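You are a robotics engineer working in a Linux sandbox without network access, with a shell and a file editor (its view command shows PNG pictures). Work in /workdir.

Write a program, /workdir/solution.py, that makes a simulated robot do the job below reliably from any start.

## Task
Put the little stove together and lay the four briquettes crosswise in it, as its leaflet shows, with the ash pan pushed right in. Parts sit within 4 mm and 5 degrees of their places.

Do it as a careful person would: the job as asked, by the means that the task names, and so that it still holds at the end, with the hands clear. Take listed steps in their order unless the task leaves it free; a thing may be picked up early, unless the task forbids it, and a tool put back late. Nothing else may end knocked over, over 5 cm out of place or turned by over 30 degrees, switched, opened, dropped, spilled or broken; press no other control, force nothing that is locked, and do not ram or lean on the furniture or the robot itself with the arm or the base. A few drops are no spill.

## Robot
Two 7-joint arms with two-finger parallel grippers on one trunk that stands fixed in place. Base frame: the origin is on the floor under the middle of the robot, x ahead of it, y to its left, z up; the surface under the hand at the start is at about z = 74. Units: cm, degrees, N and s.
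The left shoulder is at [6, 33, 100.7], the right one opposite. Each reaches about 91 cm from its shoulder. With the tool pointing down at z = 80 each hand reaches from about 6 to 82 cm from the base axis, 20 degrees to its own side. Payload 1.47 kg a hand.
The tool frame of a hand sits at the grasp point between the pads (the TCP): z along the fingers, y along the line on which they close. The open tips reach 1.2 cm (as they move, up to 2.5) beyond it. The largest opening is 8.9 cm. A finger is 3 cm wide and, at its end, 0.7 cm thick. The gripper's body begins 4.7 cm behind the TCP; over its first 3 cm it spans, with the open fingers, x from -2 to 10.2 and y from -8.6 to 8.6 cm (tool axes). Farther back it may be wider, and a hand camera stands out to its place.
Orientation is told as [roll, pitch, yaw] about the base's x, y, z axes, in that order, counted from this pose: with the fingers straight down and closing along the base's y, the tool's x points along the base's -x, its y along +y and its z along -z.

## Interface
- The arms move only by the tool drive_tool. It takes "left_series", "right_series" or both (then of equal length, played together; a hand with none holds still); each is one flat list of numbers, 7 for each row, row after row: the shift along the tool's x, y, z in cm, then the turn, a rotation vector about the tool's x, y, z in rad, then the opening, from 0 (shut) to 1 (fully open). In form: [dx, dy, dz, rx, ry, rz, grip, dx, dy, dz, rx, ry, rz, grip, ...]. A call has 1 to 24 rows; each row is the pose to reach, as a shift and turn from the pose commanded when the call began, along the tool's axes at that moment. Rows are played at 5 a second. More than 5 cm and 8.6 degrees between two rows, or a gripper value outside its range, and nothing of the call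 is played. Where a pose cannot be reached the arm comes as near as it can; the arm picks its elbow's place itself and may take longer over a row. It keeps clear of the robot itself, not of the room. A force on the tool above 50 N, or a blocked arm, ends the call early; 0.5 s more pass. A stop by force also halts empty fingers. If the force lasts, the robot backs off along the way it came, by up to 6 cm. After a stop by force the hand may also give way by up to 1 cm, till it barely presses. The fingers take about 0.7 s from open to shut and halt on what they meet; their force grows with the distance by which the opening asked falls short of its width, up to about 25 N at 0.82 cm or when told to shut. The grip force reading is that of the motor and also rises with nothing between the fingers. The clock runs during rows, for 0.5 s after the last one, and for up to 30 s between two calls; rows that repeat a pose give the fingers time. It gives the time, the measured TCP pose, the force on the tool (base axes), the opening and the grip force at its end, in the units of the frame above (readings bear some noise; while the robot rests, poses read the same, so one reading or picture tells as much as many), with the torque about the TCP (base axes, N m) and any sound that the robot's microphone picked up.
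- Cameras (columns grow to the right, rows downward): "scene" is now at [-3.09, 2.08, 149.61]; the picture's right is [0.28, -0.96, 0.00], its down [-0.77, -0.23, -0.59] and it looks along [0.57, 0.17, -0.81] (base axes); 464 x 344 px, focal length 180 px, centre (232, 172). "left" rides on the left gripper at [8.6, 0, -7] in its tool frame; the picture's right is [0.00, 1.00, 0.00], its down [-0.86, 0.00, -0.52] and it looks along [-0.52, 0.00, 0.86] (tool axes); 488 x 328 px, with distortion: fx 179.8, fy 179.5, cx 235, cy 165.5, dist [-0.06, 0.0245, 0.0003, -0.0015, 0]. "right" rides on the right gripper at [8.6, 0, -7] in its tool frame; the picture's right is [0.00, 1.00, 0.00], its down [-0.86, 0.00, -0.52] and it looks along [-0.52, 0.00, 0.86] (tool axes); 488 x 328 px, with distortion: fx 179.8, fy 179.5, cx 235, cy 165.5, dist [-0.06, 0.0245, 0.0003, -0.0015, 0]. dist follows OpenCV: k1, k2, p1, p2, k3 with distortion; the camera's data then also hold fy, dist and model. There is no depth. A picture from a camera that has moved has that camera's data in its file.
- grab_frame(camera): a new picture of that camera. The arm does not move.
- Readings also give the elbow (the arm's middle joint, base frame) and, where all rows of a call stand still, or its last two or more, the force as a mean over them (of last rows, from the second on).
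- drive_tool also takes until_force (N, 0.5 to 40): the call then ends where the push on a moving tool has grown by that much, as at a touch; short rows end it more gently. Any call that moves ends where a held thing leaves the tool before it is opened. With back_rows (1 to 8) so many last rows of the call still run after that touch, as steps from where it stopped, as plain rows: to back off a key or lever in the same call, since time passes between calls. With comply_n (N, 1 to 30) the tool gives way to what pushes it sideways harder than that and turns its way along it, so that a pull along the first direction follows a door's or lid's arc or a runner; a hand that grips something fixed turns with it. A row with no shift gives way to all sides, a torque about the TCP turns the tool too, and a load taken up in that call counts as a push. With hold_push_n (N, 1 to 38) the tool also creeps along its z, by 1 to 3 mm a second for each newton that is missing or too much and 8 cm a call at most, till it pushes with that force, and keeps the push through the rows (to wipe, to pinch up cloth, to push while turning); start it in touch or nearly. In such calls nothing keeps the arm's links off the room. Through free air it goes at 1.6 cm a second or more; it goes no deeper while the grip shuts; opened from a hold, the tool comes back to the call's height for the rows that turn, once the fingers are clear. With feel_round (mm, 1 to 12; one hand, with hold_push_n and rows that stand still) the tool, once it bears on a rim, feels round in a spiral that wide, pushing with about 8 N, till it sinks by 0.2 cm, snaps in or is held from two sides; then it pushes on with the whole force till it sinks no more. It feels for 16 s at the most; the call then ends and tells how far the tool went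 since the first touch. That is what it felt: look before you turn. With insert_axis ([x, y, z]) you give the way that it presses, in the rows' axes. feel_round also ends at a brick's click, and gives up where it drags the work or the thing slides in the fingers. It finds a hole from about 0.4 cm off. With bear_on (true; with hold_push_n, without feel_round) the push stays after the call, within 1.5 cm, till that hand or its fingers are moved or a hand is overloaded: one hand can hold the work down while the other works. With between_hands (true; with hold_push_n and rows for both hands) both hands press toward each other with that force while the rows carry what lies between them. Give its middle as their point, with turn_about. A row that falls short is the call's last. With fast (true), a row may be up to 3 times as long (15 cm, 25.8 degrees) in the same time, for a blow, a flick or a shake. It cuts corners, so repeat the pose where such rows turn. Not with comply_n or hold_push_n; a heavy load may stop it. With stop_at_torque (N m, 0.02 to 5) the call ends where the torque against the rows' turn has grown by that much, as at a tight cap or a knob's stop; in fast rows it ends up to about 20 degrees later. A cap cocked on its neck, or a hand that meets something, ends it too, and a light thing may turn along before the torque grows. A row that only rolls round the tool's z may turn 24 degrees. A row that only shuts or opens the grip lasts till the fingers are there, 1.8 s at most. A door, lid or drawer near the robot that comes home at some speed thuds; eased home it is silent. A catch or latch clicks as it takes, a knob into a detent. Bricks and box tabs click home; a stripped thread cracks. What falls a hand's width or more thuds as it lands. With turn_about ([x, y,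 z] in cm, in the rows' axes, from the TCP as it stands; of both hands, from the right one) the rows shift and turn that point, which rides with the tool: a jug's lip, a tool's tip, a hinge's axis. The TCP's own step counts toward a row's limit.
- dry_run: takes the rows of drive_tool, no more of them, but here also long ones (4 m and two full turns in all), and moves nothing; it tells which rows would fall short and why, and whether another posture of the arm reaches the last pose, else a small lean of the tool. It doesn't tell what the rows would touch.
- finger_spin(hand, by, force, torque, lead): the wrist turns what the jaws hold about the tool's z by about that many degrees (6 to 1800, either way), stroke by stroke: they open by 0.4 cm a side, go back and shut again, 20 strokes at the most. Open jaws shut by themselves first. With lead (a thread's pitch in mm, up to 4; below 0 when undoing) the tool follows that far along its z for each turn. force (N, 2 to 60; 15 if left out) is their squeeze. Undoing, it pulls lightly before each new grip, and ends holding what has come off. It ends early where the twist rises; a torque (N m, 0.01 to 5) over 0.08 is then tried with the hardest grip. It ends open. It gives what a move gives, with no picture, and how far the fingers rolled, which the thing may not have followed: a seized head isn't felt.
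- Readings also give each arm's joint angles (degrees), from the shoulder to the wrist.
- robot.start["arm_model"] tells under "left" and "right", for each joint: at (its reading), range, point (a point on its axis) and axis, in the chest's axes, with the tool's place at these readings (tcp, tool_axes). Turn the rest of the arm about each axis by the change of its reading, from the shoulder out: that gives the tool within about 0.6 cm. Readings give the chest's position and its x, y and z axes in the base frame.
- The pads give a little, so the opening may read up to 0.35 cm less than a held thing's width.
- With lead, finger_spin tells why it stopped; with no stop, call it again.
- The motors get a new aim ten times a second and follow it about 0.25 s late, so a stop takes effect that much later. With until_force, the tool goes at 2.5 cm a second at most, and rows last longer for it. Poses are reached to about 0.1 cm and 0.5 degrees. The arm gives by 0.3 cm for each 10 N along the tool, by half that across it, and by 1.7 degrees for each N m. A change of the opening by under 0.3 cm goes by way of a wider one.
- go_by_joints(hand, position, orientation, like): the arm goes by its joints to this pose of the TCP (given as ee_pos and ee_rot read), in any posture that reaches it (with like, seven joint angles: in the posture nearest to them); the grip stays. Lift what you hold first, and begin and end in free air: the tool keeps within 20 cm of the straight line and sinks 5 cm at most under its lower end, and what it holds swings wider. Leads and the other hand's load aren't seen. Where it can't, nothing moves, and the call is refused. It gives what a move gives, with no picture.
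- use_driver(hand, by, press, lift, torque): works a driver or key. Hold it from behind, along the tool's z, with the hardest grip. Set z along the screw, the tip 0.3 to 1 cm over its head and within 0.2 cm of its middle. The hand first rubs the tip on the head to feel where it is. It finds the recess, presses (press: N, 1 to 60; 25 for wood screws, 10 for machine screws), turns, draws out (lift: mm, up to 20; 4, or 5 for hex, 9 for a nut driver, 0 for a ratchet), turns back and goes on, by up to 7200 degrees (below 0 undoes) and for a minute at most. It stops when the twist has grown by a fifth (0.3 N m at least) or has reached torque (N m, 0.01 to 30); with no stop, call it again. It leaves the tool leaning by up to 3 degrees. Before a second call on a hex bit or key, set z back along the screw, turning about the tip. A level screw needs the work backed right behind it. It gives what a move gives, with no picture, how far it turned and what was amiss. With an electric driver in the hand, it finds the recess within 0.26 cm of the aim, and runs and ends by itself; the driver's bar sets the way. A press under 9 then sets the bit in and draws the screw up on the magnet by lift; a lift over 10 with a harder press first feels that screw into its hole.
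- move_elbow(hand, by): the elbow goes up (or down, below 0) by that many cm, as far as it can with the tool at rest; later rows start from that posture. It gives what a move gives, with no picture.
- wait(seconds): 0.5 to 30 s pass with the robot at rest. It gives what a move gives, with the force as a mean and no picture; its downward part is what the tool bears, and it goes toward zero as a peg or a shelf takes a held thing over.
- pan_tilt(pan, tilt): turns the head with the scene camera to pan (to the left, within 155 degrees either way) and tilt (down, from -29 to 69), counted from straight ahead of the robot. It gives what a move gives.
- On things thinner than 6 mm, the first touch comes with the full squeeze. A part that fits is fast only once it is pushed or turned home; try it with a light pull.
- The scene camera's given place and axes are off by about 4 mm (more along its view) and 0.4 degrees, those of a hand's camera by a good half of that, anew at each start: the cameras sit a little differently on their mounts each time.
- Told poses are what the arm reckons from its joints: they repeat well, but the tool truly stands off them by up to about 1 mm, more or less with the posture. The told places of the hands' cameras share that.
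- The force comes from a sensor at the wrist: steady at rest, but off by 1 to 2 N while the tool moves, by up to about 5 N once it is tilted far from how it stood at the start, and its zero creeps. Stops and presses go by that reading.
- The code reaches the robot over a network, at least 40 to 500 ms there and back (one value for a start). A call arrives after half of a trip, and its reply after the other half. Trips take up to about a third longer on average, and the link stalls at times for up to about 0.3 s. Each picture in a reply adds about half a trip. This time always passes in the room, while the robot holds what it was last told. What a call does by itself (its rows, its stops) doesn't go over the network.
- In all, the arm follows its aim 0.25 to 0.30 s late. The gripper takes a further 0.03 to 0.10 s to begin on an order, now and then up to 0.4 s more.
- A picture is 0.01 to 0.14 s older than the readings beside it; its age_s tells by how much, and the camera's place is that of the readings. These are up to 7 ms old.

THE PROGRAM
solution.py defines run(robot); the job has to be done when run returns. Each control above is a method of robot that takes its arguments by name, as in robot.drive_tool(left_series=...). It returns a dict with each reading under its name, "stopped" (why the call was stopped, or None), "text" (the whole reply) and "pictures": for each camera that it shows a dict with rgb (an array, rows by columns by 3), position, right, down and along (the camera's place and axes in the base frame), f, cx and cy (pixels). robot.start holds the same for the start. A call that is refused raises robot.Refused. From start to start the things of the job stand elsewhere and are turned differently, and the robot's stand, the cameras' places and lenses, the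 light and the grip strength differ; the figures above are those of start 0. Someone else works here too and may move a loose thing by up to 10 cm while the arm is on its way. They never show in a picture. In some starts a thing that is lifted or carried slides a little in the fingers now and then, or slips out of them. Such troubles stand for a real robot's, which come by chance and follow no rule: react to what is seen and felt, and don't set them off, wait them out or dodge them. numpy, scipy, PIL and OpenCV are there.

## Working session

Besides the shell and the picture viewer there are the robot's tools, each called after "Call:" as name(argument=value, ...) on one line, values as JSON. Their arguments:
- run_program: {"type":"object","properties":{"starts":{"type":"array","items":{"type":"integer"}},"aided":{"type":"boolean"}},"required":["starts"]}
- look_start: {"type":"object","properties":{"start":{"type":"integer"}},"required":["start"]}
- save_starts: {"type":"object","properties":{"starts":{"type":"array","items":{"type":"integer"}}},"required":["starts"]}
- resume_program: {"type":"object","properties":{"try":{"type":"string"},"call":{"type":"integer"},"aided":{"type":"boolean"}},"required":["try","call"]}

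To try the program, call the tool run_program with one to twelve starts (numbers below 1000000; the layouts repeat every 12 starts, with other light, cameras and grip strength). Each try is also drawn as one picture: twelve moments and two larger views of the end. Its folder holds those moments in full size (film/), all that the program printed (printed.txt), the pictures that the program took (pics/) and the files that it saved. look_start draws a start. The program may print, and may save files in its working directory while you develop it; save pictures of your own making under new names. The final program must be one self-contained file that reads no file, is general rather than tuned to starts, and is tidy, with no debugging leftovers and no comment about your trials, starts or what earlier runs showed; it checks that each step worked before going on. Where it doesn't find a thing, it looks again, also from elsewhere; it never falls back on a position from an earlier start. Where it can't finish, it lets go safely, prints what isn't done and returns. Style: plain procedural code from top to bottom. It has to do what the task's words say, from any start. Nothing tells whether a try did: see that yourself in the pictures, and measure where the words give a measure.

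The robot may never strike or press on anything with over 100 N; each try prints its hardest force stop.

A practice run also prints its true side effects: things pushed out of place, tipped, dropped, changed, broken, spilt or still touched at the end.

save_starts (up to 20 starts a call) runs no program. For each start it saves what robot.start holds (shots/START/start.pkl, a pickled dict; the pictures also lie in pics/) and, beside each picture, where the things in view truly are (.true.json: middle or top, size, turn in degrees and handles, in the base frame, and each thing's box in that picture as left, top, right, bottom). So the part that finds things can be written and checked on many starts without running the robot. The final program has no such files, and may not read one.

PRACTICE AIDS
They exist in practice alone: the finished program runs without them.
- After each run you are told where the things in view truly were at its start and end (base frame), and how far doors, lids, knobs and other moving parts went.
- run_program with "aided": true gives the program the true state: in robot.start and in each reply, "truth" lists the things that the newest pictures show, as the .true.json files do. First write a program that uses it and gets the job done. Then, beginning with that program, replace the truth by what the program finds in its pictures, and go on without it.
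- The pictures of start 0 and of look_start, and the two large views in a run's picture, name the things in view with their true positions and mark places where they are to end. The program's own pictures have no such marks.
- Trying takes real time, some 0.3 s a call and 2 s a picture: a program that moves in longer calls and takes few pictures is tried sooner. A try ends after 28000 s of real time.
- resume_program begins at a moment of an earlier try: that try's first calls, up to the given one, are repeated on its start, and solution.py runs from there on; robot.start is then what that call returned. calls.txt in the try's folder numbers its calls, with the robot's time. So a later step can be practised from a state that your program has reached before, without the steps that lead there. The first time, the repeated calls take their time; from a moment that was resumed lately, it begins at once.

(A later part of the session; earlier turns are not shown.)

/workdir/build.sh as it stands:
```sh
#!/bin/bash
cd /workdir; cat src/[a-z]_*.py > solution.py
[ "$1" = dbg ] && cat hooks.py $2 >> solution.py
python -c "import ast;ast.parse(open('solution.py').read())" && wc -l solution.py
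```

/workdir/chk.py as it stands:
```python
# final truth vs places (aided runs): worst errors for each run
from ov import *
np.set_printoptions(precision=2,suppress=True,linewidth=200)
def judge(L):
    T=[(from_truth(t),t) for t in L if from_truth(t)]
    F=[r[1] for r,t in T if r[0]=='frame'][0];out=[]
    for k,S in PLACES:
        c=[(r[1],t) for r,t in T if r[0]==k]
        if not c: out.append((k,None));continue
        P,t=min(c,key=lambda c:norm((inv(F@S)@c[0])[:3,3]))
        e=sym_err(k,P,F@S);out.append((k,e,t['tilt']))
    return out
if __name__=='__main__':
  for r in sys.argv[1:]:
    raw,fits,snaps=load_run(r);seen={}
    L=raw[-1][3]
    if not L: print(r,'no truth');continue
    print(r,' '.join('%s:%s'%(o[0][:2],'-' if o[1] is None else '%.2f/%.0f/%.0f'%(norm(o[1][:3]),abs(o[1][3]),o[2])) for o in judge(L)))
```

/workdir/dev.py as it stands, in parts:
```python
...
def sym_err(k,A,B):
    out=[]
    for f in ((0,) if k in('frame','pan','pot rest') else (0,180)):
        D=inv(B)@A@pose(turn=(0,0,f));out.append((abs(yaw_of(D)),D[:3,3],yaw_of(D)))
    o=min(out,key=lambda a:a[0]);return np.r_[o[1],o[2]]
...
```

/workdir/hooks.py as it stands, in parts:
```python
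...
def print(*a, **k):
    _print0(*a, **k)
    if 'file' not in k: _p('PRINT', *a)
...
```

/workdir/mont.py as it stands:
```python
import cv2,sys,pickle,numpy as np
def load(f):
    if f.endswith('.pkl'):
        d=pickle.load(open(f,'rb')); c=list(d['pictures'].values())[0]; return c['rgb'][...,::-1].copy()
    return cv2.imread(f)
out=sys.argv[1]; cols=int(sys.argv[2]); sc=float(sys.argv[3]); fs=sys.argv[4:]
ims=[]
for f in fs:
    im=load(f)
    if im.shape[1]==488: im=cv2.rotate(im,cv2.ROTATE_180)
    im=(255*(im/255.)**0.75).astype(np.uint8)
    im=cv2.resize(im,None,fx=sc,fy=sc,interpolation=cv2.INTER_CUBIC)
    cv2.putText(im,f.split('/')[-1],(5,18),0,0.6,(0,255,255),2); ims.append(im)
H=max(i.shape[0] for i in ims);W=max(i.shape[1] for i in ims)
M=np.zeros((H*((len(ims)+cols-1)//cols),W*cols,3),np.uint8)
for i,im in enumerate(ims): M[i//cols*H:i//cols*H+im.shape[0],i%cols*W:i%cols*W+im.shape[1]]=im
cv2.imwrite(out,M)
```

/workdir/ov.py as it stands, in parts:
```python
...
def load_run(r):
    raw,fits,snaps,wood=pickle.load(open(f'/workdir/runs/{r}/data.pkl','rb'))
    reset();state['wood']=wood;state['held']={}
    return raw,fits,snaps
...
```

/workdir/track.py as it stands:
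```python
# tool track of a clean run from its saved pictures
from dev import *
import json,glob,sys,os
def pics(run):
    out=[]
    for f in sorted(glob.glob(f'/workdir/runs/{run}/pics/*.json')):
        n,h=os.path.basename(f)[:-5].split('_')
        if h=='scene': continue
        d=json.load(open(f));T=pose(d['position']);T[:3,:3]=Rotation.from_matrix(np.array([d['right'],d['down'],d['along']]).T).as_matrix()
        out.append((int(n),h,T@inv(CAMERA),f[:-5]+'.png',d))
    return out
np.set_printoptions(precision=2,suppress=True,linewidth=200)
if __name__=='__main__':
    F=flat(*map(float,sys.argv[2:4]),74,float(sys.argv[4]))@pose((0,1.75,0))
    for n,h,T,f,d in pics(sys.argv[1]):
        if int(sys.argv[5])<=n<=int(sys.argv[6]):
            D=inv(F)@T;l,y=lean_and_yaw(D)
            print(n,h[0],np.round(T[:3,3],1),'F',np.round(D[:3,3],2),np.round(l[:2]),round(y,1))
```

Call:
resume_program(try="020_start53", call=238)

```text
start 53: the program ran to its end; ended at 528 s after 0 calls; force stops 1, the hardest at 50 N; side effects: stove log is still touched; picture: runs/025_start53/film.png
truly, at the start (base frame, cm): stove frame middle [67.5, -1.2, 81.5], turned -93.0 degrees; ash pan middle [45.8, 14.1, 75.8], turned -99.0 degrees; grate middle [43.6, 34.2, 74.8], turned -155.0 degrees; test briquette middle [73.6, -14.7, 75.7], turned 3.0 degrees; test briquette middle [70.2, -20.2, 75.7], turned -178.0 degrees; test briquette middle [72.0, -25.9, 75.7], turned 0.0 degrees; test briquette middle [59.7, -29.6, 75.7], turned -169.0 degrees; narrow clay tile middle [66.9, 29.5, 79.0], turned -90.0 degrees; narrow clay tile middle [70.3, 29.5, 79.0], turned -90.0 degrees; wide clay tile middle [73.7, 29.5, 79.0], turned -90.0 degrees; wide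 clay tile middle [77.1, 29.5, 79.0], turned -90.0 degrees; pot rest middle [43.4, -2.8, 75.0], turned -66.0 degrees; pot rest middle [48.8, -25.8, 75.0], turned -8.0 degrees; wrapped briquette middle [42.0, 63.7, 75.9], turned 4.0 degrees; wrapped briquette middle [42.0, 71.1, 75.9], turned 2.0 degrees; firelighter box middle [58.0, 63.5, 75.5], turned -2.0 degrees
truly, at the end (base frame, cm): stove frame middle [45.5, 15.3, 81.5], turned -66.0 degrees; ash pan middle [43.7, 14.5, 76.3], turned -66.0 degrees; grate middle [47.2, 15.9, 79.2], turned 114.0 degrees; test briquette middle [73.6, -14.7, 75.7], turned 2.0 degrees; test briquette middle [48.2, 13.6, 84.2], turned -156.0 degrees; test briquette middle [44.5, 14.9, 80.7], turned -66.0 degrees; test briquette middle [49.5, 17.1, 80.7], turned -66.0 degrees; narrow clay tile middle [66.9, 29.5, 79.0], turned -90.0 degrees; narrow clay tile middle [70.3, 29.5, 79.0], turned -90.0 degrees; wide clay tile middle [73.7, 29.5, 79.0], turned -90.0 degrees; wide clay tile middle [77.1, 29.5, 79.0], turned -90.0 degrees; pot rest middle [43.4, -2.8, 75.0], turned -66.0 degrees; pot rest middle [48.8, -25.8, 75.0], turned -8.0 degrees; stove leaflet middle [89.6, -2.7, 94.3], turned -90.0 degrees; press pipe middle [66.5, -40.0, 77.7], turned -90.0 degrees; press pipe middle [58.5, -40.5, 77.7], turned -90.0 degrees
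None [35.98, 55.0, 106.01] [0.4, 0.3, -0.2] 1.36 [73.47, -14.89, 77.43] [0.2, -0.2, -0.1]
```

```bash
cd /workdir && python track.py 020_start53 45.5 15.3 -66 168 290 | sed -e 's/  */ /g'
```

```text
170 r [32.9 9.7 94. ] F [ -0.03 -15.49 20.01] [-0. 0.] 0.4
179 l [43.6 34.7 93.9] F [-18.51 4.44 19.94] [0. 0.] -89.0
181 l [43.6 34.3 81.7] F [-18.17 4.24 7.65] [-0. -0.] -88.9
184 l [43.5 34.3 77.1] F [-18.14 4.18 3.11] [ 0. -0.] -89.4
189 l [47.1 16.1 94.7] F [-0.06 -0.02 20.71] [0. 0.] -179.8
191 l [47.1 15.9 92. ] F [ 0.07 -0.06 17.96] [0. 0.] -179.7
195 l [47.1 15.9 83.3] F [ 0.06 -0.01 9.33] [-0. -0.] -179.7
202 l [47.1 16. 86.7] F [ 0.05 0.01 12.68] [-0. -0.] -179.7
208 r [ 59.8 -30.1 94.2] F [47.29 -7.1 20.22] [1. 4.] -104.1
210 r [ 60. -29.9 82.3] F [47.21 -6.95 8.27] [1. 4.] -104.2
213 r [ 59.8 -29.7 77.7] F [46.89 -6.98 3.73] [1. 4.] -103.7
218 r [49.7 17.4 95.1] F [-0.22 2.94 21.15] [-2. 1.] 0.1
220 r [49.8 17.1 84. ] F [0.1 2.9 9.96] [-4. 0.] 0.4
226 r [50. 17.1 87.8] F [ 0.17 3.13 13.84] [-4. 0.] 0.5
230 r [ 71.9 -26.7 94.5] F [49.15 5.28 20.48] [12. 2.] -117.2
232 r [ 72. -26.7 82.3] F [49.12 5.35 8.31] [12. 3.] -115.9
235 r [ 72. -26.1 78. ] F [48.63 5.65 3.95] [13. 3.] -115.4
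239 r [44.4 14.7 95.4] F [ 0.13 -3.06 21.42] [ 8. -10.] 179.7
242 r [44.3 14.8 84. ] F [-0.02 -3.05 9.98] [ 8. -10.] 179.6
248 r [43.7 14.5 87.4] F [-0.05 -3.71 13.44] [ 8. -10.] 179.7
251 r [ 70.2 -20.8 94.3] F [43. 6.14 20.33] [7. 6.] -111.5
253 r [ 70.3 -21.2 82.2] F [43.41 6.09 8.22] [8. 5.] -112.6
256 r [ 70.3 -20.5 77.8] F [42.78 6.31 3.8 ] [8. 5.] -112.5
261 r [48.4 13.3 95.3] F [ 3.02 0.12 21.25] [5. 9.] -90.2
263 r [48.3 13.3 87.4] F [ 2.94 0.04 13.37] [5. 9.] -90.3
269 r [48.6 12.7 90.8] F [ 3.63 0.03 16.76] [5. 8.] -90.2
272 r [ 73.5 -14.5 94.2] F [38.58 11.74 20.24] [14. -5.] -111.2
274 r [ 73.5 -14.8 82.6] F [38.86 11.65 8.56] [14. -6.] -111.7
278 r [ 73.5 -14.8 78. ] F [38.87 11.55 3.98] [14. -6.] -112.0
282 r [45.9 18.4 95.3] F [-2.68 -0.08 21.31] [15. 0.] -90.0
284 r [45.9 18.4 87.5] F [-2.68 -0.11 13.49] [15. 0.] -89.5
290 r [45.9 18.5 91. ] F [-2.74 -0.09 16.98] [15. 0.] -89.5
```

```bash
cd /workdir && cat > solution.py <<'EOF'
def run(robot):
    s = robot.start
    print([l for l in s["text"].split("\n") if "joint" not in l and "left" not in l and "chest" not in l][:12])
EOF
p=runs/020_start53/pics; ls $p | grep '^2[67]' | grep png | tr '\n' ' '; python mont.py pics/m.png 3 1.0 $p/272_right.png $p/274_right.png $p/278_right.png
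```

```text
261_right.png 263_right.png 269_right.png 272_right.png 274_right.png 278_right.png 
```

Call:
resume_program(try="020_start53", call=237)

```text
start 53: the program ran to its end; ended at 533 s after 0 calls; force stops 1, the hardest at 50 N; side effects: none; picture: runs/026_start53/film.png
truly, at the start (base frame, cm): stove frame middle [67.5, -1.2, 81.5], turned -93.0 degrees; ash pan middle [45.8, 14.1, 75.8], turned -99.0 degrees; grate middle [43.6, 34.2, 74.8], turned -155.0 degrees; test briquette middle [73.6, -14.7, 75.7], turned 3.0 degrees; test briquette middle [70.2, -20.2, 75.7], turned -178.0 degrees; test briquette middle [72.0, -25.9, 75.7], turned 0.0 degrees; test briquette middle [59.7, -29.6, 75.7], turned -169.0 degrees; narrow clay tile middle [66.9, 29.5, 79.0], turned -90.0 degrees; narrow clay tile middle [70.3, 29.5, 79.0], turned -90.0 degrees; wide clay tile middle [73.7, 29.5, 79.0], turned -90.0 degrees; wide clay tile middle [77.1, 29.5, 79.0], turned -90.0 degrees; pot rest middle [43.4, -2.8, 75.0], turned -66.0 degrees; pot rest middle [48.8, -25.8, 75.0], turned -8.0 degrees; wrapped briquette middle [42.0, 63.7, 75.9], turned 4.0 degrees; wrapped briquette middle [42.0, 71.1, 75.9], turned 2.0 degrees; firelighter box middle [58.0, 63.5, 75.5], turned -2.0 degrees
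truly, at the end (base frame, cm): stove frame middle [45.5, 15.3, 81.5], turned -66.0 degrees; ash pan middle [43.7, 14.5, 76.3], turned -66.0 degrees; grate middle [47.2, 15.9, 79.2], turned 114.0 degrees; test briquette middle [73.6, -14.6, 75.7], turned 2.0 degrees; test briquette middle [48.2, 13.8, 84.2], turned -156.0 degrees; test briquette middle [44.6, 14.8, 80.7], turned -66.0 degrees; test briquette middle [49.6, 17.0, 80.7], turned -66.0 degrees; narrow clay tile middle [66.9, 29.5, 79.0], turned -90.0 degrees; narrow clay tile middle [70.3, 29.5, 79.0], turned -90.0 degrees; wide clay tile middle [73.7, 29.5, 79.0], turned -90.0 degrees; wide clay tile middle [77.1, 29.5, 79.0], turned -90.0 degrees; pot rest middle [43.4, -2.8, 75.0], turned -66.0 degrees; pot rest middle [48.8, -25.8, 75.0], turned -8.0 degrees; stove leaflet middle [89.6, -2.7, 94.3], turned -90.0 degrees; press pipe middle [66.5, -40.0, 77.7], turned -90.0 degrees; press pipe middle [58.5, -40.5, 77.7], turned -90.0 degrees
['time_s: 532.7', 'right_ee_pos: [73.51, -14.86, 77.76]', 'right_ee_rot: [0.2, 14.9, -178.0]', 'right_wrist_force: [0.2, -0.1, -0.1]', 'right_torque: [0.03, 0.02, 0.01]', 'right_opening: 4.69', 'right_gripper_force: 0.1', 'right_elbow: [31.19, -28.71, 115.99]', 'head pan, tilt: [0.7, 50.9]', 'stops so far: 1, the hardest at 50 N']
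```

View /workdir/pics/m.png

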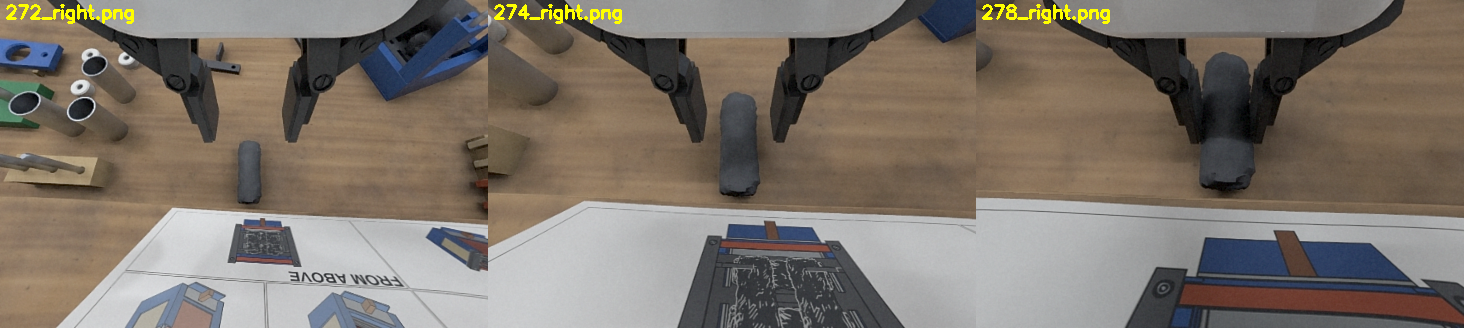

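Call:
resume_program(try="020_start53", call=152)

```text
start 53: the program ran to its end; ended at 358 s after 0 calls; force stops 1, the hardest at 50 N; side effects: stove grate is still touched; picture: runs/027_start53/film.png
truly, at the start (base frame, cm): stove frame middle [67.5, -1.2, 81.5], turned -93.0 degrees; ash pan middle [45.8, 14.1, 75.8], turned -99.0 degrees; grate middle [43.6, 34.2, 74.8], turned -155.0 degrees; test briquette middle [73.6, -14.7, 75.7], turned 3.0 degrees; test briquette middle [70.2, -20.2, 75.7], turned -178.0 degrees; test briquette middle [72.0, -25.9, 75.7], turned 0.0 degrees; test briquette middle [59.7, -29.6, 75.7], turned -169.0 degrees; narrow clay tile middle [66.9, 29.5, 79.0], turned -90.0 degrees; narrow clay tile middle [70.3, 29.5, 79.0], turned -90.0 degrees; wide clay tile middle [73.7, 29.5, 79.0], turned -90.0 degrees; wide clay tile middle [77.1, 29.5, 79.0], turned -90.0 degrees; pot rest middle [43.4, -2.8, 75.0], turned -66.0 degrees; pot rest middle [48.8, -25.8, 75.0], turned -8.0 degrees; wrapped briquette middle [42.0, 63.7, 75.9], turned 4.0 degrees; wrapped briquette middle [42.0, 71.1, 75.9], turned 2.0 degrees; firelighter box middle [58.0, 63.5, 75.5], turned -2.0 degrees
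truly, at the end (base frame, cm): stove frame middle [45.5, 15.3, 81.5], turned -66.0 degrees; ash pan middle [43.7, 14.5, 76.3], turned -66.0 degrees; grate middle [43.5, 34.2, 74.9], turned -155.0 degrees; test briquette middle [73.6, -14.7, 75.7], turned 3.0 degrees; test briquette middle [70.2, -20.2, 75.7], turned -178.0 degrees; test briquette middle [72.0, -25.9, 75.7], turned 0.0 degrees; test briquette middle [59.7, -29.6, 75.7], turned -169.0 degrees; narrow clay tile middle [66.9, 29.5, 79.0], turned -90.0 degrees; narrow clay tile middle [70.3, 29.5, 79.0], turned -90.0 degrees; wide clay tile middle [73.7, 29.5, 79.0], turned -90.0 degrees; wide clay tile middle [77.1, 29.5, 79.0], turned -90.0 degrees; pot rest middle [43.4, -2.8, 75.0], turned -66.0 degrees; pot rest middle [48.8, -25.8, 75.0], turned -8.0 degrees; slotted block middle [72.0, 29.5, 75.3], turned -90.0 degrees; wrapped briquette middle [42.0, 63.7, 75.9], turned 4.0 degrees; ejector disc middle [50.0, -49.5, 74.8], turned -90.0 degrees
['time_s: 358.3', 'right_ee_pos: [35.96, -55.0, 105.98]', 'right_ee_rot: [-0.2, 0.2, 144.0]', 'right_wrist_force: [0.1, 0.0, -0.1]', 'right_mean force: [0.1, 0.17, -0.05]', 'right_torque: [0.02, 0.0, -0.01]', 'right_opening: 0.0', 'right_gripper_force: 22.5', 'right_elbow: [1.31, -29.9, 129.91]', 'head pan, tilt: [0.7, 50.9]', 'stops so far: 1, the hardest at 50 N']
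```

```bash
cd /workdir && cat > solution.py <<'EOF'
def run(robot):
    s = robot.start
    print([l for l in s["text"].split("\n") if "chest" not in l and "torque" not in l and "gripper" not in l][:16])
EOF
grep -n -A14 '>> push_pan' runs/021_start53/log.txt | cut -c1-210;  grep -A8 '>> take grate' runs/021_start53/log.txt | cut -c1-210
```

```text
162: 259.4 >> push_pan pan
163- 270.7 #118 drive r 21  [36.11  8.71 93.91] [  0.2   0.2 -68.4] F [ 0.2 -0.2  0. ] T [0.04 0.02 0.  ] op 0.0 J [ 47 110 -49]  
164- 270.7 #119 look right view 39
165- 270.7    fit22 measure_frame frame share 0.88 moved [-0.12 -0.04  0.01] [-0.01  0.08 -0.16] ERR [-0.12  0.02 -0.12] 0.3 tilt 0.2/0 0.2s
166- 277.8 #120 drive r 11 {'until_force': 6} [35.92  8.77 78.35] [  0.    0.1 -68.6] F [ 0.   0.2 -0.2] T [-0.01 -0.01  0.  ] op 0.0 J [ 39 117 -37]  
167- 280.6 #121 drive r 13 {'until_force': 3.5} [37.58  9.47 78.35] [  0.1   0.2 -68.6] F [-0.5  0.   0.1] T [ 0.   -0.02  0.  ] op 0.0 J [ 38 113 -38] stopped in row 12 (right hand): the force on the tool chan
168- 282.4 #122 drive r 6  [36.05  8.88 83.32] [  0.1   0.2 -68.6] F [ 0.2 -0.3 -0.3] T [0.05 0.01 0.01] op 0.0 J [ 43 116 -41]  
169- 282.4 >> build_in 1
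170- 282.4    grasp grate [43.55 34.41] 1.0 left lean -0 x 0.0 across 0 w 0.7 0.1s
171- 282.4 >> take grate left   
172- 283.9 #123 drive r 4  [36.12  8.94 93.9 ] [ -0.2   0.  -68.5] F [ 0.1  0.  -0.3] T [0.01 0.02 0.  ] op 0.0 J [ 48 109 -48]  
173- 288.3 #124 drive r 19  [ 36.03 -55.04 106.11] [  0.1  -0.4 143.9] F [ 0.2  0.  -0.2] T [-0.01  0.01  0.  ] op 0.0 J [  7 122  -2]  
174- 289.3 #125 go_by r 0 {'position': [36, -55, 106]} [ 36.01 -55.   106.04] [  0.3  -0.1 143.9] F [ 0.1  0.1 -0.1] T [ 0.    0.01 -0.01] op 0.0 J [ -1 122   0]  
175- 291.1 #126 drive l 6  [43.5  34.29 93.84] [  -0.2    0.1 -155.6] F [ 0.7  0.  -0.1] T [-0.03  0.09 -0.01] op 2.97 J [ 18 138  18]  
176- 291.1 #127 look left view 40
 282.4 >> take grate left   
 283.9 #123 drive r 4  [36.12  8.94 93.9 ] [ -0.2   0.  -68.5] F [ 0.1  0.  -0.3] T [0.01 0.02 0.  ] op 0.0 J [ 48 109 -48]  
 288.3 #124 drive r 19  [ 36.03 -55.04 106.11] [  0.1  -0.4 143.9] F [ 0.2  0.  -0.2] T [-0.01  0.01  0.  ] op 0.0 J [  7 122  -2]  
 289.3 #125 go_by r 0 {'position': [36, -55, 106]} [ 36.01 -55.   106.04] [  0.3  -0.1 143.9] F [ 0.1  0.1 -0.1] T [ 0.    0.01 -0.01] op 0.0 J [ -1 122   0]  
 291.1 #126 drive l 6  [43.5  34.29 93.84] [  -0.2    0.1 -155.6] F [ 0.7  0.  -0.1] T [-0.03  0.09 -0.01] op 2.97 J [ 18 138  18]  
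 291.1 #127 look left view 40
 291.1    fit23 measure_loose grate share 0.94 moved [-0.06 -0.14 -0.04] [-0.   -0.02  0.16] ERR [ 0.02 -0.07 -0.1 ] -0.2 tilt 0.0/0 0.3s
 291.1    fit24 measure_loose grate share 0.95 moved [-0.01 -0.   -0.03] [-0.   -0.02 -0.  ] ERR [ 0.03 -0.07 -0.13] -0.2 tilt 0.1/0 0.3s
 297.3 #128 drive l 5 {'until_force': 8} [43.54 34.24 81.61] [   0.     0.1 -155.5] F [0.4 0.1 0.1] T [-0.01  0.08  0.01] op 2.97 J [ 19 148  22]  
```

Call:
resume_program(try="020_start53", call=143)

```text
start 53: the program ran to its end; ended at 337 s after 0 calls; force stops 0; side effects: none; picture: runs/028_start53/film.png
truly, at the start (base frame, cm): stove frame middle [67.5, -1.2, 81.5], turned -93.0 degrees; ash pan middle [45.8, 14.1, 75.8], turned -99.0 degrees; grate middle [43.6, 34.2, 74.8], turned -155.0 degrees; test briquette middle [73.6, -14.7, 75.7], turned 3.0 degrees; test briquette middle [70.2, -20.2, 75.7], turned -178.0 degrees; test briquette middle [72.0, -25.9, 75.7], turned 0.0 degrees; test briquette middle [59.7, -29.6, 75.7], turned -169.0 degrees; narrow clay tile middle [66.9, 29.5, 79.0], turned -90.0 degrees; narrow clay tile middle [70.3, 29.5, 79.0], turned -90.0 degrees; wide clay tile middle [73.7, 29.5, 79.0], turned -90.0 degrees; wide clay tile middle [77.1, 29.5, 79.0], turned -90.0 degrees; pot rest middle [43.4, -2.8, 75.0], turned -66.0 degrees; pot rest middle [48.8, -25.8, 75.0], turned -8.0 degrees; wrapped briquette middle [42.0, 63.7, 75.9], turned 4.0 degrees; wrapped briquette middle [42.0, 71.1, 75.9], turned 2.0 degrees; firelighter box middle [58.0, 63.5, 75.5], turned -2.0 degrees
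truly, at the end (base frame, cm): stove frame middle [45.5, 15.3, 81.5], turned -66.0 degrees; ash pan middle [43.7, 14.5, 76.3], turned -66.0 degrees; grate middle [43.6, 34.2, 74.8], turned -155.0 degrees; test briquette middle [59.7, -29.6, 75.7], turned -169.0 degrees; narrow clay tile middle [66.9, 29.5, 79.0], turned -90.0 degrees; narrow clay tile middle [70.3, 29.5, 79.0], turned -90.0 degrees; wide clay tile middle [73.7, 29.5, 79.0], turned -90.0 degrees; wide clay tile middle [77.1, 29.5, 79.0], turned -90.0 degrees; pot rest middle [43.4, -2.8, 75.0], turned -66.0 degrees; pot rest middle [48.8, -25.8, 75.0], turned -8.0 degrees; wrapped briquette middle [42.0, 63.7, 75.9], turned 4.0 degrees; wrapped briquette middle [42.0, 71.1, 75.9], turned 2.0 degrees; firelighter box middle [58.0, 63.5, 75.5], turned -2.0 degrees; address label middle [59.5, 75.5, 81.5], turned -90.0 degrees; label feeder middle [62.1, 75.5, 77.7], turned -90.0 degrees; slotted block middle [72.0, 29.5, 75.3], turned -90.0 degrees
['time_s: 337.1', 'left_ee_pos: [36.11, 54.91, 106.01]', 'left_ee_rot: [-0.1, 0.1, -143.8]', 'left_wrist_force: [0.4, -0.1, -0.2]', 'left_opening: 8.89', 'left_joint angles: [-34.3, -20.8, -1.4, 122.4, -0.6, 78.3, 0.7]', 'left_elbow: [1.41, 30.01, 130.0]', 'right_ee_pos: [32.92, 9.71, 83.47]', 'right_ee_rot: [0.4, 0.3, -65.8]', 'right_wrist_force: [0.2, -0.2, -0.2]', 'right_opening: 0.0', 'right_joint angles: [16.6, 22.2, 43.4, 119.0, -21.1, 45.9, -41.6]', 'right_elbow: [18.99, -25.41, 126.39]', "right joints allow a turn about the tool's z of: [230.0, -160.0]", 'head pan, tilt: [0.7, 50.9]']
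```

```bash
cd /workdir && cat > solution.py <<'EOF'
def run(robot):
    s = robot.start
    print([l for l in s["text"].split("\n") if "chest" not in l and "right" not in l][:16])
EOF
grep -A16 '>> take grate' runs/021_start53/log.txt | tail -8 | cut -c1-260; p=runs/020_start53/pics;python mont.py pics/m.png 3 1.0 $p/179_left.png $p/181_left.png $p/184_left.png
```

```text
 297.3 #129 look left view 41
 297.3    fit25 measure_loose grate share 0.93 moved [-0.02  0.   -0.11] [-0.01 -0.06  0.02] ERR [ 0.04 -0.07 -0.21] -0.2 tilt 0.1/0 0.6s
 297.3    fit26 measure_loose grate share 0.93 moved [-0.01  0.   -0.03] [-0.   -0.04  0.  ] ERR [ 0.05 -0.07 -0.24] -0.2 tilt 0.1/0 0.2s
 300.6 #130 drive l 6 {'until_force': 6} [43.54 34.24 77.09] [   0.     0.1 -155. ] F [-0.2 -0.2  1.8] T [-0.02  0.1   0.02] op 2.97 J [ 18 149  26]  
 302.1 #131 drive l 3  [43.55 34.24 77.1 ] [   0.     0.1 -155.1] F [-1.5 -0.2  5.9] T [-0.18  0.37 -0.03] op 0.8 J [ 18 149  26]  
 302.1 #132 look left view 42
 302.1    fit27 take grate share 0.86 moved [-0.04 -0.02 -0.06] [-0.07 -0.09 -0.08] ERR [ 0.08 -0.07 -0.27] -0.2 tilt 0.2/0 0.1s
 303.9 #133 drive l 5  [43.56 34.25 79.96] [   0.     0.1 -155. ] F [ 0.5  0.1 -5. ] T [-0.02  0.07  0.02] op 0.8 J [ 18 148  23]  
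```

Call:
resume_program(try="020_start53", call=151)

```text
start 53: the program ran to its end; ended at 357 s after 0 calls; force stops 0; side effects: stove grate is still touched; picture: runs/029_start53/film.png
truly, at the start (base frame, cm): stove frame middle [67.5, -1.2, 81.5], turned -93.0 degrees; ash pan middle [45.8, 14.1, 75.8], turned -99.0 degrees; grate middle [43.6, 34.2, 74.8], turned -155.0 degrees; test briquette middle [73.6, -14.7, 75.7], turned 3.0 degrees; test briquette middle [70.2, -20.2, 75.7], turned -178.0 degrees; test briquette middle [72.0, -25.9, 75.7], turned 0.0 degrees; test briquette middle [59.7, -29.6, 75.7], turned -169.0 degrees; narrow clay tile middle [66.9, 29.5, 79.0], turned -90.0 degrees; narrow clay tile middle [70.3, 29.5, 79.0], turned -90.0 degrees; wide clay tile middle [73.7, 29.5, 79.0], turned -90.0 degrees; wide clay tile middle [77.1, 29.5, 79.0], turned -90.0 degrees; pot rest middle [43.4, -2.8, 75.0], turned -66.0 degrees; pot rest middle [48.8, -25.8, 75.0], turned -8.0 degrees; wrapped briquette middle [42.0, 63.7, 75.9], turned 4.0 degrees; wrapped briquette middle [42.0, 71.1, 75.9], turned 2.0 degrees; firelighter box middle [58.0, 63.5, 75.5], turned -2.0 degrees
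truly, at the end (base frame, cm): stove frame middle [45.5, 15.3, 81.5], turned -66.0 degrees; ash pan middle [43.7, 14.5, 76.3], turned -66.0 degrees; grate middle [43.6, 34.2, 74.8], turned -155.0 degrees; test briquette middle [73.6, -14.7, 75.7], turned 3.0 degrees; test briquette middle [70.2, -20.2, 75.7], turned -178.0 degrees; test briquette middle [72.0, -25.9, 75.7], turned 0.0 degrees; test briquette middle [59.7, -29.6, 75.7], turned -169.0 degrees; narrow clay tile middle [66.9, 29.5, 79.0], turned -90.0 degrees; narrow clay tile middle [70.3, 29.5, 79.0], turned -90.0 degrees; wide clay tile middle [73.7, 29.5, 79.0], turned -90.0 degrees; wide clay tile middle [77.1, 29.5, 79.0], turned -90.0 degrees; pot rest middle [43.4, -2.8, 75.0], turned -66.0 degrees; pot rest middle [48.8, -25.8, 75.0], turned -8.0 degrees; slotted block middle [72.0, 29.5, 75.3], turned -90.0 degrees; wrapped briquette middle [42.0, 63.7, 75.9], turned 4.0 degrees; ejector disc middle [50.0, -49.5, 74.8], turned -90.0 degrees
['time_s: 357.3', 'left_ee_pos: [43.58, 34.25, 77.09]', 'left_ee_rot: [0.0, 0.0, -155.4]', 'left_wrist_force: [-0.2, 1.2, 2.7]', 'left_torque: [0.09, 0.05, 0.04]', 'left_opening: 2.97', 'left_gripper_force: 0.1', 'left_joint angles: [-19.9, 6.2, 17.4, 148.5, -4.2, 25.6, 25.8]', 'left_elbow: [14.21, 34.31, 129.3]', "left joints allow a turn about the tool's z of: [240.0, -150.0]", 'head pan, tilt: [0.7, 50.9]']
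```

View /workdir/pics/m.png

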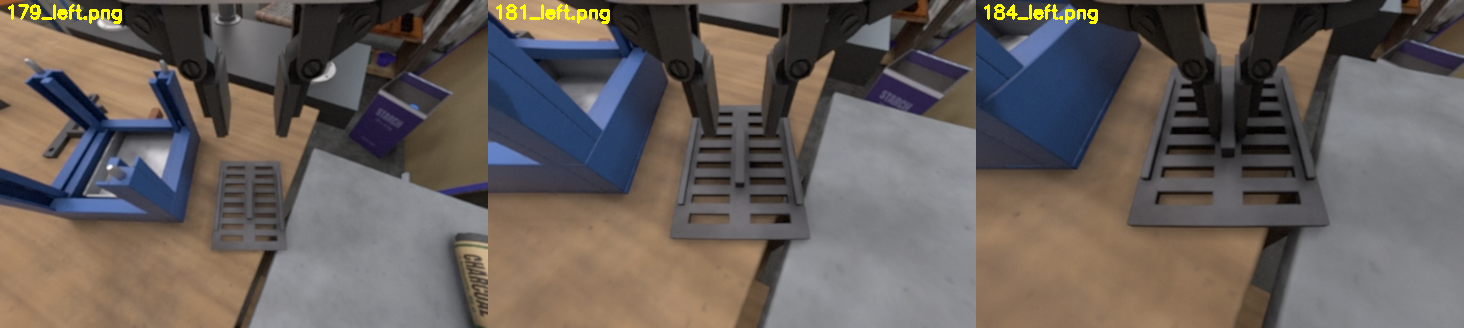

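```bash
cd /workdir && ./build.sh >/dev/null; cat > t33.py <<'EOF'
import re,glob,sys,numpy as np,collections
R=collections.defaultdict(list)
for f in sorted(sum((glob.glob(f'runs/{p}_start*/log.txt') for p in sys.argv[1:]),[])):
    L=open(f).read().split('\n')
    for i,l in enumerate(L):
        if '>> take' in l:
            kind=l.split('take')[1].split()[0]
            for j in range(i+1,min(i+30,len(L))):
                if "'until_force': 6" in L[j]:
                    Fs=[float(re.search(r'F \[([^\]]*)\]',x).group(1).split()[2]) for x in L[i:j+4] if ' drive ' in x]
                    k=len([x for x in L[i:j] if ' drive ' in x])
                    R[kind].append((round(Fs[k]-Fs[k-1],1),round(Fs[k+1]-Fs[k-1],1) if len(Fs)>k+1 else None,'S' if 'stopped' in L[j] else ''));break
for k,v in R.items():
    print(k,len(v),[x for x in v if x[0]>0.7 or x[2] or (x[1] or 0)>4])
EOF
python t33.py 017 018 019 021; python track.py 020_start43 49.3 -1.3 -178 55 260 | sed -e 's/\[[^]]*\] F/F/' -e 's/  */ /g' | paste - - 
```

```text
pan 29 []
grate 29 [(0.8, 1.6, ''), (1.7, 5.8, '')]
briquette 117 [(0.8, 0.3, '')]
narrow 60 []
wide 55 [(0.8, 0.9, '')]
pot 65 [(0.0, 5.7, ''), (2.2, -0.2, 'S'), (2.2, 0.1, 'S'), (2.1, -0.5, 'S'), (2.2, -0.3, 'S'), (2.1, -0.1, 'S'), (2.3, -0.5, 'S'), (2.1, -0.7, 'S'), (0.0, 4.2, '')]
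55 l F [ 0.84 -20.11 19.91] [0. 0.] -1.9	58 l F [ 0.84 -20.08 7.28] [0. 0.] -1.8
61 l F [ 0.97 -20.05 2.68] [0. 0.] -1.8	66 l F [ -0.1 -24.86 20.32] [-0. 0.] -89.8
69 l F [ 0.02 -24.95 6.27] [-0. 0.] -89.8	71 l F [ -0.01 -24.9 3.62] [-0. 0.] -89.8
76 l F [ -0.01 -13.68 3.57] [-0. 0.] -90.3	82 l F [ -0.01 -10.71 7.97] [-0. 0.] -89.9
85 l F [ -4.27 -39.06 19.75] [0. 0.] -38.0	88 l F [ -4.11 -38.89 7.6 ] [ 0. -0.] -38.2
91 l F [ -4.09 -38.82 3.18] [-0. 0.] -37.8	96 l F [-0.17 0.08 20.74] [-0. -0.] 0.0
98 l F [-0.1 0.15 17.68] [-0. -0.] -0.1	103 l F [-0.08 0.16 9.01] [-0. 0.] 0.3
110 l F [-0.1 0.16 12.3 ] [-0. 0.] 0.4	116 r F [-23.33 6.91 20.29] [5. 9.] -98.7
119 r F [-23.12 6.96 8.27] [6. 7.] -98.1	122 r F [-23.84 7.01 3.88] [6. 7.] -97.6
126 r F [-0.12 3.14 21.18] [-8. 5.] -0.3	129 r F [-0.05 3. 9.85] [-8. 5.] -0.4
135 r F [-0.08 3.63 13.25] [-8. 5.] -0.4	139 r F [-22.25 16.78 20.37] [ 8. 10.] -0.8
141 r F [-22.13 16.79 8.25] [ 8. 10.] -0.8	144 r F [-22.09 17.48 3.88] [ 8. 10.] -0.8
149 r F [-0.09 -2.86 21.31] [ 8. 10.] 1.0	151 r F [-0.07 -2.89 9.94] [ 8. 10.] 0.6
158 r F [-0.14 -3.53 13.31] [ 8. 10.] 0.6	161 r F [-21.73 29.17 20.24] [ 0. 10.] -1.1
163 r F [-21.63 29.65 8.33] [ 1. 10.] -2.7	167 r F [-21.67 29.54 3.92] [ 0. 10.] -2.7
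171 r F [ 2.55 0.14 21.32] [-10. 0.] 90.1	173 r F [ 2.59 0.09 13.44] [-10. 0.] 90.0
180 r F [ 2.56 0.12 16.87] [-10. 0.] 90.0	183 r F [-21.99 23.53 20.18] [ 1. 10.] -2.8
185 r F [-21.83 23.56 8.45] [ 1. 10.] -2.3	188 r F [-21.82 23.64 3.87] [ 1. 10.] -2.3
193 r F [-2.76 0.22 21.29] [-10. -0.] 90.1	195 r F [-2.83 0.09 13.45] [-10. 0.] 90.1
201 r F [-2.74 0.07 16.8 ] [-10. 0.] 90.5	207 l F [-18.65 -31.9 19.84] [-0. -0.] -91.9
209 l F [-18.69 -31.83 13.37] [-0. -0.] -91.8	212 l F [-18.73 -31.88 8.93] [0. 0.] -91.7
217 l F [ 7.45 0.08 25.62] [0. 0.] -89.7	219 l F [ 7.53 0.11 22.14] [0. 0.] -89.8
221 l F [ 7.46 0.14 20.43] [0. 0.] -89.8	228 l F [ 7.56 0.11 17.6 ] [0. 0.] -89.8
231 l F [-22.02 -31.87 19.86] [-0. -0.] -91.9	233 l F [-22.12 -31.63 13.41] [-0. -0.] -91.8
236 l F [-22.09 -31.67 8.94] [0. 0.] -91.8	240 l F [-7.8 -0.07 25.76] [0. 0.] -89.6
242 l F [-7.67 0.21 22.18] [0. 0.] -90.1	245 l F [-7.78 0.24 22.25] [0. 0.] -90.1
247 l F [-7.7 0.22 20.36] [0. 0.] -90.1	253 l F [-7.65 0.26 17.6 ] [0. 0.] -90.2
256 l F [-25.44 -31.69 19.84] [ 0. -0.] -92.0	258 l F [-25.53 -31.64 13.88] [-0. -0.] -91.9
```

```bash
cd /workdir && python track.py 020_start43 49.3 -1.3 -178 260 420 | sed -e 's/\[[^]]*\] F/F/' -e 's/  */ /g' | paste - - ; grep -B3 -A3 "until_force': 6.*stopped" runs/019_start3[1-5]/log.txt | grep -v fit | cut -c1-220 | head -24
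```

```text
262 l F [-25.48 -31.65 9.27] [-0. 0.] -91.9	266 l F [-0.06 6.9 26.12] [-0. -0.] -0.1
268 l F [-0.08 6.89 22.61] [-0. -0.] 0.0	270 l F [-0.06 6.91 20.65] [-0. -0.] -0.0
277 l F [-0.03 6.88 17.92] [-0. -0.] 0.0	280 l F [-28.42 -31.6 20.5 ] [10. 5.] -92.3
282 l F [-28.5 -31.58 14.23] [10. 3.] -92.2	285 l F [-28.74 -31.52 9.68] [10. 3.] -92.1
289 l F [ 0. -6.68 26.31] [-0. 10.] 0.1	305 l F [ 7.91 -33.74 26.48] [19. 5.] -74.5
307 l F [-14.29 -36.48 26.46] [ 1. 20.] -1.2	309 l F [-8.44 -8.49 26.46] [-11. 16.] 34.7
313 r F [ 8.92 21.38 26.38] [-20. 4.] 79.3	315 r F [-12.09 25.92 26.44] [-1. 20.] 2.6
317 r F [-7.88 -2.71 26.35] [11. 17.] -33.9	319 r F [ 0.3 -2.97 21.16] [10. 1.] -82.7
322 r F [-2.2 1.19 21.29] [-4. -9.] -27.2	324 r F [ 3.58 2.34 20.85] [-8. 13.] 32.6
326 r F [-0.02 -2.2 21.24] [10. 1.] 92.6	328 r F [-2.68 1.7 21.17] [-5. -8.] 147.3
333 l F [-28.59 -31.34 20.4 ] [5. 5.] -92.2	336 l F [-28.56 -31.2 14.09] [5. 3.] -92.1
339 l F [-28.8 -31.19 9.5 ] [5. 3.] -92.1	343 l F [-0.19 -6.78 26.29] [-0. 5.] 0.3
345 l F [-0.16 -6.69 22.78] [-0. 5.] 0.1	347 l F [-0.16 -6.69 20.96] [-0. 5.] 0.1
353 l F [-0.18 -6.65 18.19] [-0. 5.] 0.2	359 r F [-10.55 20.41 20.29] [-0. -5.] -1.9
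361 r F [-10.22 20.36 6.51] [-0. -5.] -1.9	364 r F [-10.37 20.33 1.98] [-0. -5.] -1.8
368 r F [ 4.74 0.2 20.06] [-0. -5.] 0.3	370 r F [ 4.77 0.09 17.61] [-0. -5.] 0.4
376 r F [ 4.8 0.07 20.06] [-0. -5.] 0.0	379 r F [ 3.93 28.43 20.02] [-5. -2.] 112.1
381 r F [ 3.92 28.38 6.61] [-4. -2.] 112.0	384 r F [ 3.91 28.34 2.1 ] [-4. -2.] 112.5
388 r F [-5.05 0.15 19.94] [-0. 5.] 0.1	390 r F [-4.96 0.12 18. ] [-0. 5.] 0.2
396 r F [-4.99 0.12 20.49] [-0. 5.] 0.2	398 r F [ 0.32 -2.92 21.29] [10. 1.] -82.6
400 r F [-2.13 1.11 21.5 ] [-5. -9.] -27.4	403 r F [ 3.6 2.46 21.03] [-8. 13.] 32.6
405 r F [-0.01 -2.26 21.43] [10. 1.] 92.5	407 r F [-2.68 1.65 21.34] [-5. -9.] 147.6
```

```bash
cd /workdir && p=runs/020_start43/pics;python mont.py pics/m.png 3 1.0 $p/285_left.png $p/289_left.png $p/343_left.png; awk 'NR>238 && NR<262 {if ($4=="grab_frame") printf "| "; else printf "%s:%.1f%s ", $1, $2-p, ($4=="go_by_joints"?"J":"")} {p=$2}' runs/020_start43/calls.txt
```

```text
239:1.2 | 241:2.0 242:4.0 | 244:4.0 | 246:2.6 247:1.4 | 249:1.7 250:1.6 251:3.6 | 253:2.4 254:0.8 255:1.0 256:3.5 257:6.2 258:2.4 259:1.2 260:1.2 261:1.4 
```

View /workdir/pics/m.png

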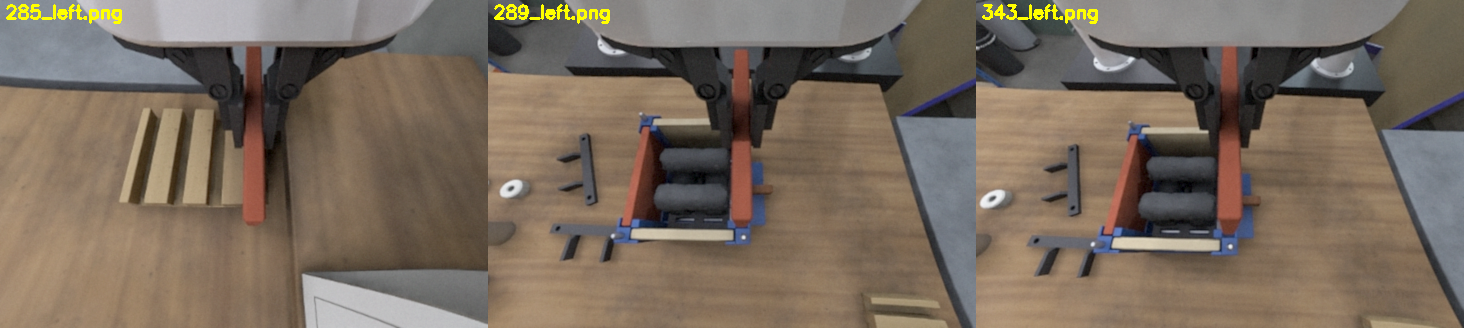

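```bash
cd /workdir && cat > t34.py <<'EOF'
from ov import *
from chk import judge
import re,glob
np.set_printoptions(precision=2,suppress=True,linewidth=200)
rows=[]
for d in sorted(sum((glob.glob(f'runs/{p}_start*') for p in sys.argv[1:]),[])):
    r=d.split('/')[1];raw,fits,snaps=load_run(r)
    if not raw[-1][3]: continue
    L=open(d+'/log.txt').read().split('\n');step=None;G=[]
    end=judge(raw[-1][3])
    for l in L:
        if '>> build_in' in l: step=int(l.split()[-1]);G=[]
        if step in (2,3,4,5):
            m=re.search(r'grasp briquette \[.*\] ([\d.]+) (\w+) lean (\S+) x (\S+) across (\S+)',l)
            if m: G.append((float(m[1]),m[2][0],float(m[3]),float(m[4]),float(m[5])))
            m=re.search(r'look \w+ view (\d+)',l)
            if m: v=int(m[1])
            m=re.search(r'fit(\d+) measure_placed briquette share (\S+)',l)
            if m and G:
                f=fits[int(m[1])];e=judge(raw[v][3])[step][1]
                Fm=fits[int(m[1])-1]['R'];me=sym_err('briquette',f['R'],Fm@PLACES[step][1])
                rows.append((r,step,min(G),e,end[step][1],me,float(m[2])));G=[]
import pickle;pickle.dump(rows,open('q2.pkl','wb'))
E=np.array([r[3] for r in rows]);Z=np.array([r[4] for r in rows]);M=np.array([r[5] for r in rows])
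print(len(rows),'true sd',E.std(0),'meas err sd',(M-E).std(0),'later change sd',(Z-E).std(0))
A=np.array([abs(r[2][4]) for r in rows])
for a in np.unique(A): print('across',a,(A==a).sum(),'rms',np.sqrt((Z[A==a]**2).mean(0)),'max',norm(Z[A==a][:,:3],axis=1).max().round(2))
C=np.array([r[2][0] for r in rows]);print('cost pct',np.percentile(C,[50,75,90,95,99,100]))
for r in rows:
    if norm(r[4][:3])>0.22 or abs(r[4][3])>1.2 or norm((r[4]-r[3])[:3])>0.06 or r[2][0]>25: print(r[0],r[1],r[2],r[3],r[4],'meas',r[5],r[6])
EOF
OMP_NUM_THREADS=1 python t34.py 017 018 019 021
```

```text
Traceback (most recent call last):
  File "/workdir/t34.py", line 7, in <module>
    r=d.split('/')[1];raw,fits,snaps=load_run(r)
                                     ~~~~~~~~^^^
  File "/workdir/ov.py", line 5, in load_run
    raw,fits,snaps,wood=pickle.load(open(f'/workdir/runs/{r}/data.pkl','rb'))
                        ~~~~~~~~~~~^^^^^^^^^^^^^^^^^^^^^^^^^^^^^^^^^^^^^^^^^^
EOFError: Ran out of input
```

```bash
cd /workdir && sed -i "s#r=d.split('/')\[1\];raw,fits,snaps=load_run(r)#r=d.split('/')[1]\n    try: raw,fits,snaps=load_run(r)\n    except Exception: print('skip',r);continue#" t34.py && OMP_NUM_THREADS=1 python t34.py 017 018 019 021; df -h /workdir | tail -1
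```

```text
skip 018_start23
skip 018_start26
skip 018_start27
skip 018_start30
107 true sd [0.12 0.14 0.   0.43] meas err sd [ 3.3   0.88  0.21 28.3 ] later change sd [0.2  0.12 0.01 0.17]
across 0.0 47 rms [0.15 0.08 0.1  0.41] max 0.53
across 4.0 11 rms [0.09 0.08 0.1  0.3 ] max 0.2
across 8.0 49 rms [0.27 0.08 0.1  0.47] max 0.53
cost pct [  6.2    7.65  12.68  15.06 122.87 130.3 ]
017_start27 2 (7.7, 'r', 5.0, -0.0, 0.0) [-0.17 -0.05  0.1   0.  ] [-0.06 -0.31  0.2   0.  ] meas [-0.02 -0.08  0.03 -0.11] 0.47
017_start27 3 (9.5, 'r', 10.0, 0.1, 8.0) [-0.13  0.34  0.1   0.  ] [0.52 0.07 0.1  0.  ] meas [0.03 0.3  0.03 0.33] 0.64
017_start27 3 (17.5, 'l', 5.0, -0.0, -8.0) [-0.13  0.34  0.1   0.  ] [0.52 0.07 0.1  0.  ] meas [10.51  2.69 -0.62 89.66] 0.76
017_start27 3 (17.2, 'l', 5.0, -2.0, -8.0) [-0.13  0.34  0.1   0.  ] [0.52 0.07 0.1  0.  ] meas [10.49  2.69 -0.67 89.69] 0.75
017_start27 3 (17.3, 'l', 5.0, -2.0, -8.0) [-0.13  0.34  0.1   0.  ] [0.52 0.07 0.1  0.  ] meas [10.5   2.69 -0.71 89.64] 0.76
017_start27 3 (129.6, 'l', 5.0, -0.0, 0.0) [-0.13  0.34  0.1   0.  ] [0.52 0.07 0.1  0.  ] meas [10.49  2.69 -0.66 89.64] 0.74
017_start27 3 (130.3, 'l', 5.0, -2.0, 0.0) [-0.13  0.34  0.1   0.  ] [0.52 0.07 0.1  0.  ] meas [10.5   2.69 -0.64 89.58] 0.73
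017_start27 3 (15.3, 'l', -5.0, 0.0, -8.0) [ 0.01 -0.37  0.1   0.  ] [0.52 0.07 0.1  0.  ] meas [10.3   2.72 -0.66 89.49] 0.74
017_start27 3 (11.5, 'l', -5.0, 0.0, -8.0) [-0.08 -0.33  0.1   1.  ] [0.52 0.07 0.1  0.  ] meas [10.26  2.73 -0.71 89.6 ] 0.76
017_start27 3 (13.1, 'l', -5.0, 0.0, -8.0) [-0.08 -0.33  0.1   0.  ] [0.52 0.07 0.1  0.  ] meas [10.27  2.71 -0.67 89.61] 0.78
017_start27 3 (12.8, 'l', -5.0, 0.0, -8.0) [-0.08 -0.33  0.1   0.  ] [0.52 0.07 0.1  0.  ] meas [10.28  2.7  -0.66 89.67] 0.77
017_start27 3 (14.1, 'l', -5.0, 0.0, -8.0) [-0.08 -0.33  0.1   0.  ] [0.52 0.07 0.1  0.  ] meas [10.25  2.7  -0.66 89.56] 0.75
017_start27 3 (13.6, 'l', -5.0, 0.0, -8.0) [-0.04 -0.24  0.1   0.  ] [0.52 0.07 0.1  0.  ] meas [10.25  2.71 -0.67 89.68] 0.76
017_start27 3 (14.5, 'l', -5.0, 0.0, -8.0) [-0.08 -0.33  0.1   0.  ] [0.52 0.07 0.1  0.  ] meas [10.26  2.72 -0.65 89.65] 0.74
017_start27 3 (12.6, 'l', 5.0, -0.0, -8.0) [0.52 0.07 0.1  0.  ] [0.52 0.07 0.1  0.  ] meas [-0.02 -0.2   0.02  0.03] 0.39
017_start28 4 (1.5, 'r', 10.0, 0.1, 0.0) [-0.14  0.09  0.1   0.  ] [-0.16 -0.    0.1   0.  ] meas [-0.04  0.04 -0.01 -0.41] 0.67
017_start30 3 (6.4, 'r', -0.0, 0.0, 8.0) [0.04 0.07 0.1  0.  ] [ 0.07 -0.07  0.1   0.  ] meas [-0.01  0.04  0.01 -0.1 ] 0.72
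017_start30 5 (2.8, 'r', 10.0, 0.1, 0.0) [-0.01  0.    0.1   1.  ] [-0.06 -0.08  0.1   1.  ] meas [-0.01 -0.01 -0.04  0.11] 0.68
019_start32 2 (6.2, 'r', 10.0, -0.1, 8.0) [0.26 0.12 0.1  0.  ] [0.26 0.12 0.1  0.  ] meas [ 0.04  0.1  -0.01  0.03] 0.75
019_start32 4 (1.7, 'r', 10.0, 0.1, 0.0) [ 0.19 -0.09  0.1   0.  ] [ 0.19 -0.09  0.1   0.  ] meas [-0.01 -0.02 -0.01 -0.09] 0.73
019_start32 5 (2.6, 'r', 10.0, 0.1, 0.0) [ 0.13 -0.16  0.1   0.  ] [ 0.13 -0.16  0.1   0.  ] meas [-0.03 -0.02  0.    0.17] 0.75
019_start35 4 (0.7, 'r', 10.0, -0.1, 0.0) [ 0.05 -0.11  0.1   0.  ] [-0.03 -0.05  0.1   0.  ] meas [-0.01 -0.09  0.04 -0.27] 0.79
019_start36 4 (1.9, 'r', 15.0, -0.1, 0.0) [-0.04 -0.02  0.1   0.  ] [ 0.06 -0.06  0.1   0.  ] meas [ 0.   -0.02 -0.01 -0.15] 0.7
019_start38 4 (1.9, 'r', 15.0, -0.1, 0.0) [0.23 0.13 0.1  0.  ] [0.02 0.06 0.1  0.  ] meas [ 0.01  0.12 -0.01 -0.21] 0.69
019_start40 5 (3.7, 'r', 15.0, -0.1, 0.0) [0.21 0.   0.1  1.  ] [0.21 0.   0.1  1.  ] meas [-0.03 -0.    0.03  0.11] 0.78
019_start41 4 (3.3, 'r', 5.0, -0.0, 0.0) [0.07 0.12 0.1  0.  ] [0.16 0.08 0.1  0.  ] meas [ 0.02  0.06 -0.02 -0.16] 0.69
021_start43 4 (1.8, 'r', 10.0, -0.1, 0.0) [0.06 0.12 0.1  1.  ] [ 0.06  0.02  0.1  -0.  ] meas [ 0.01 -0.03 -0.01  0.18] 0.63
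021_start43 5 (2.6, 'r', 10.0, -0.1, 0.0) [-0.05  0.16  0.1   0.  ] [0.25 0.15 0.1  0.  ] meas [ 0.03  0.03 -0.04  0.02] 0.63
021_start44 4 (1.9, 'r', 10.0, 0.1, 0.0) [0.16 0.   0.1  0.  ] [ 0.07 -0.02  0.1   0.  ] meas [ 0.01 -0.04  0.02 -0.26] 0.76
021_start47 3 (7.1, 'l', 10.0, -0.1, 8.0) [-0.21  0.06  0.1   0.  ] [-0.21  0.06  0.1   0.  ] meas [-0.    0.06  0.01 -0.08] 0.74
021_start53 2 (5.4, 'r', -0.0, 0.0, 0.0) [0.1  0.03 0.1  0.  ] [0.01 0.06 0.1  0.  ] meas [0.03 0.01 0.05 0.08] 0.63
021_start53 3 (7.0, 'r', 10.0, 0.1, -8.0) [-0.19  0.15  0.1  -1.  ] [-0.19  0.15  0.1  -1.  ] meas [ 0.02 -0.2   0.01 -0.07] 0.3
/dev/vda        252G  8.0G   74G  10% /
```

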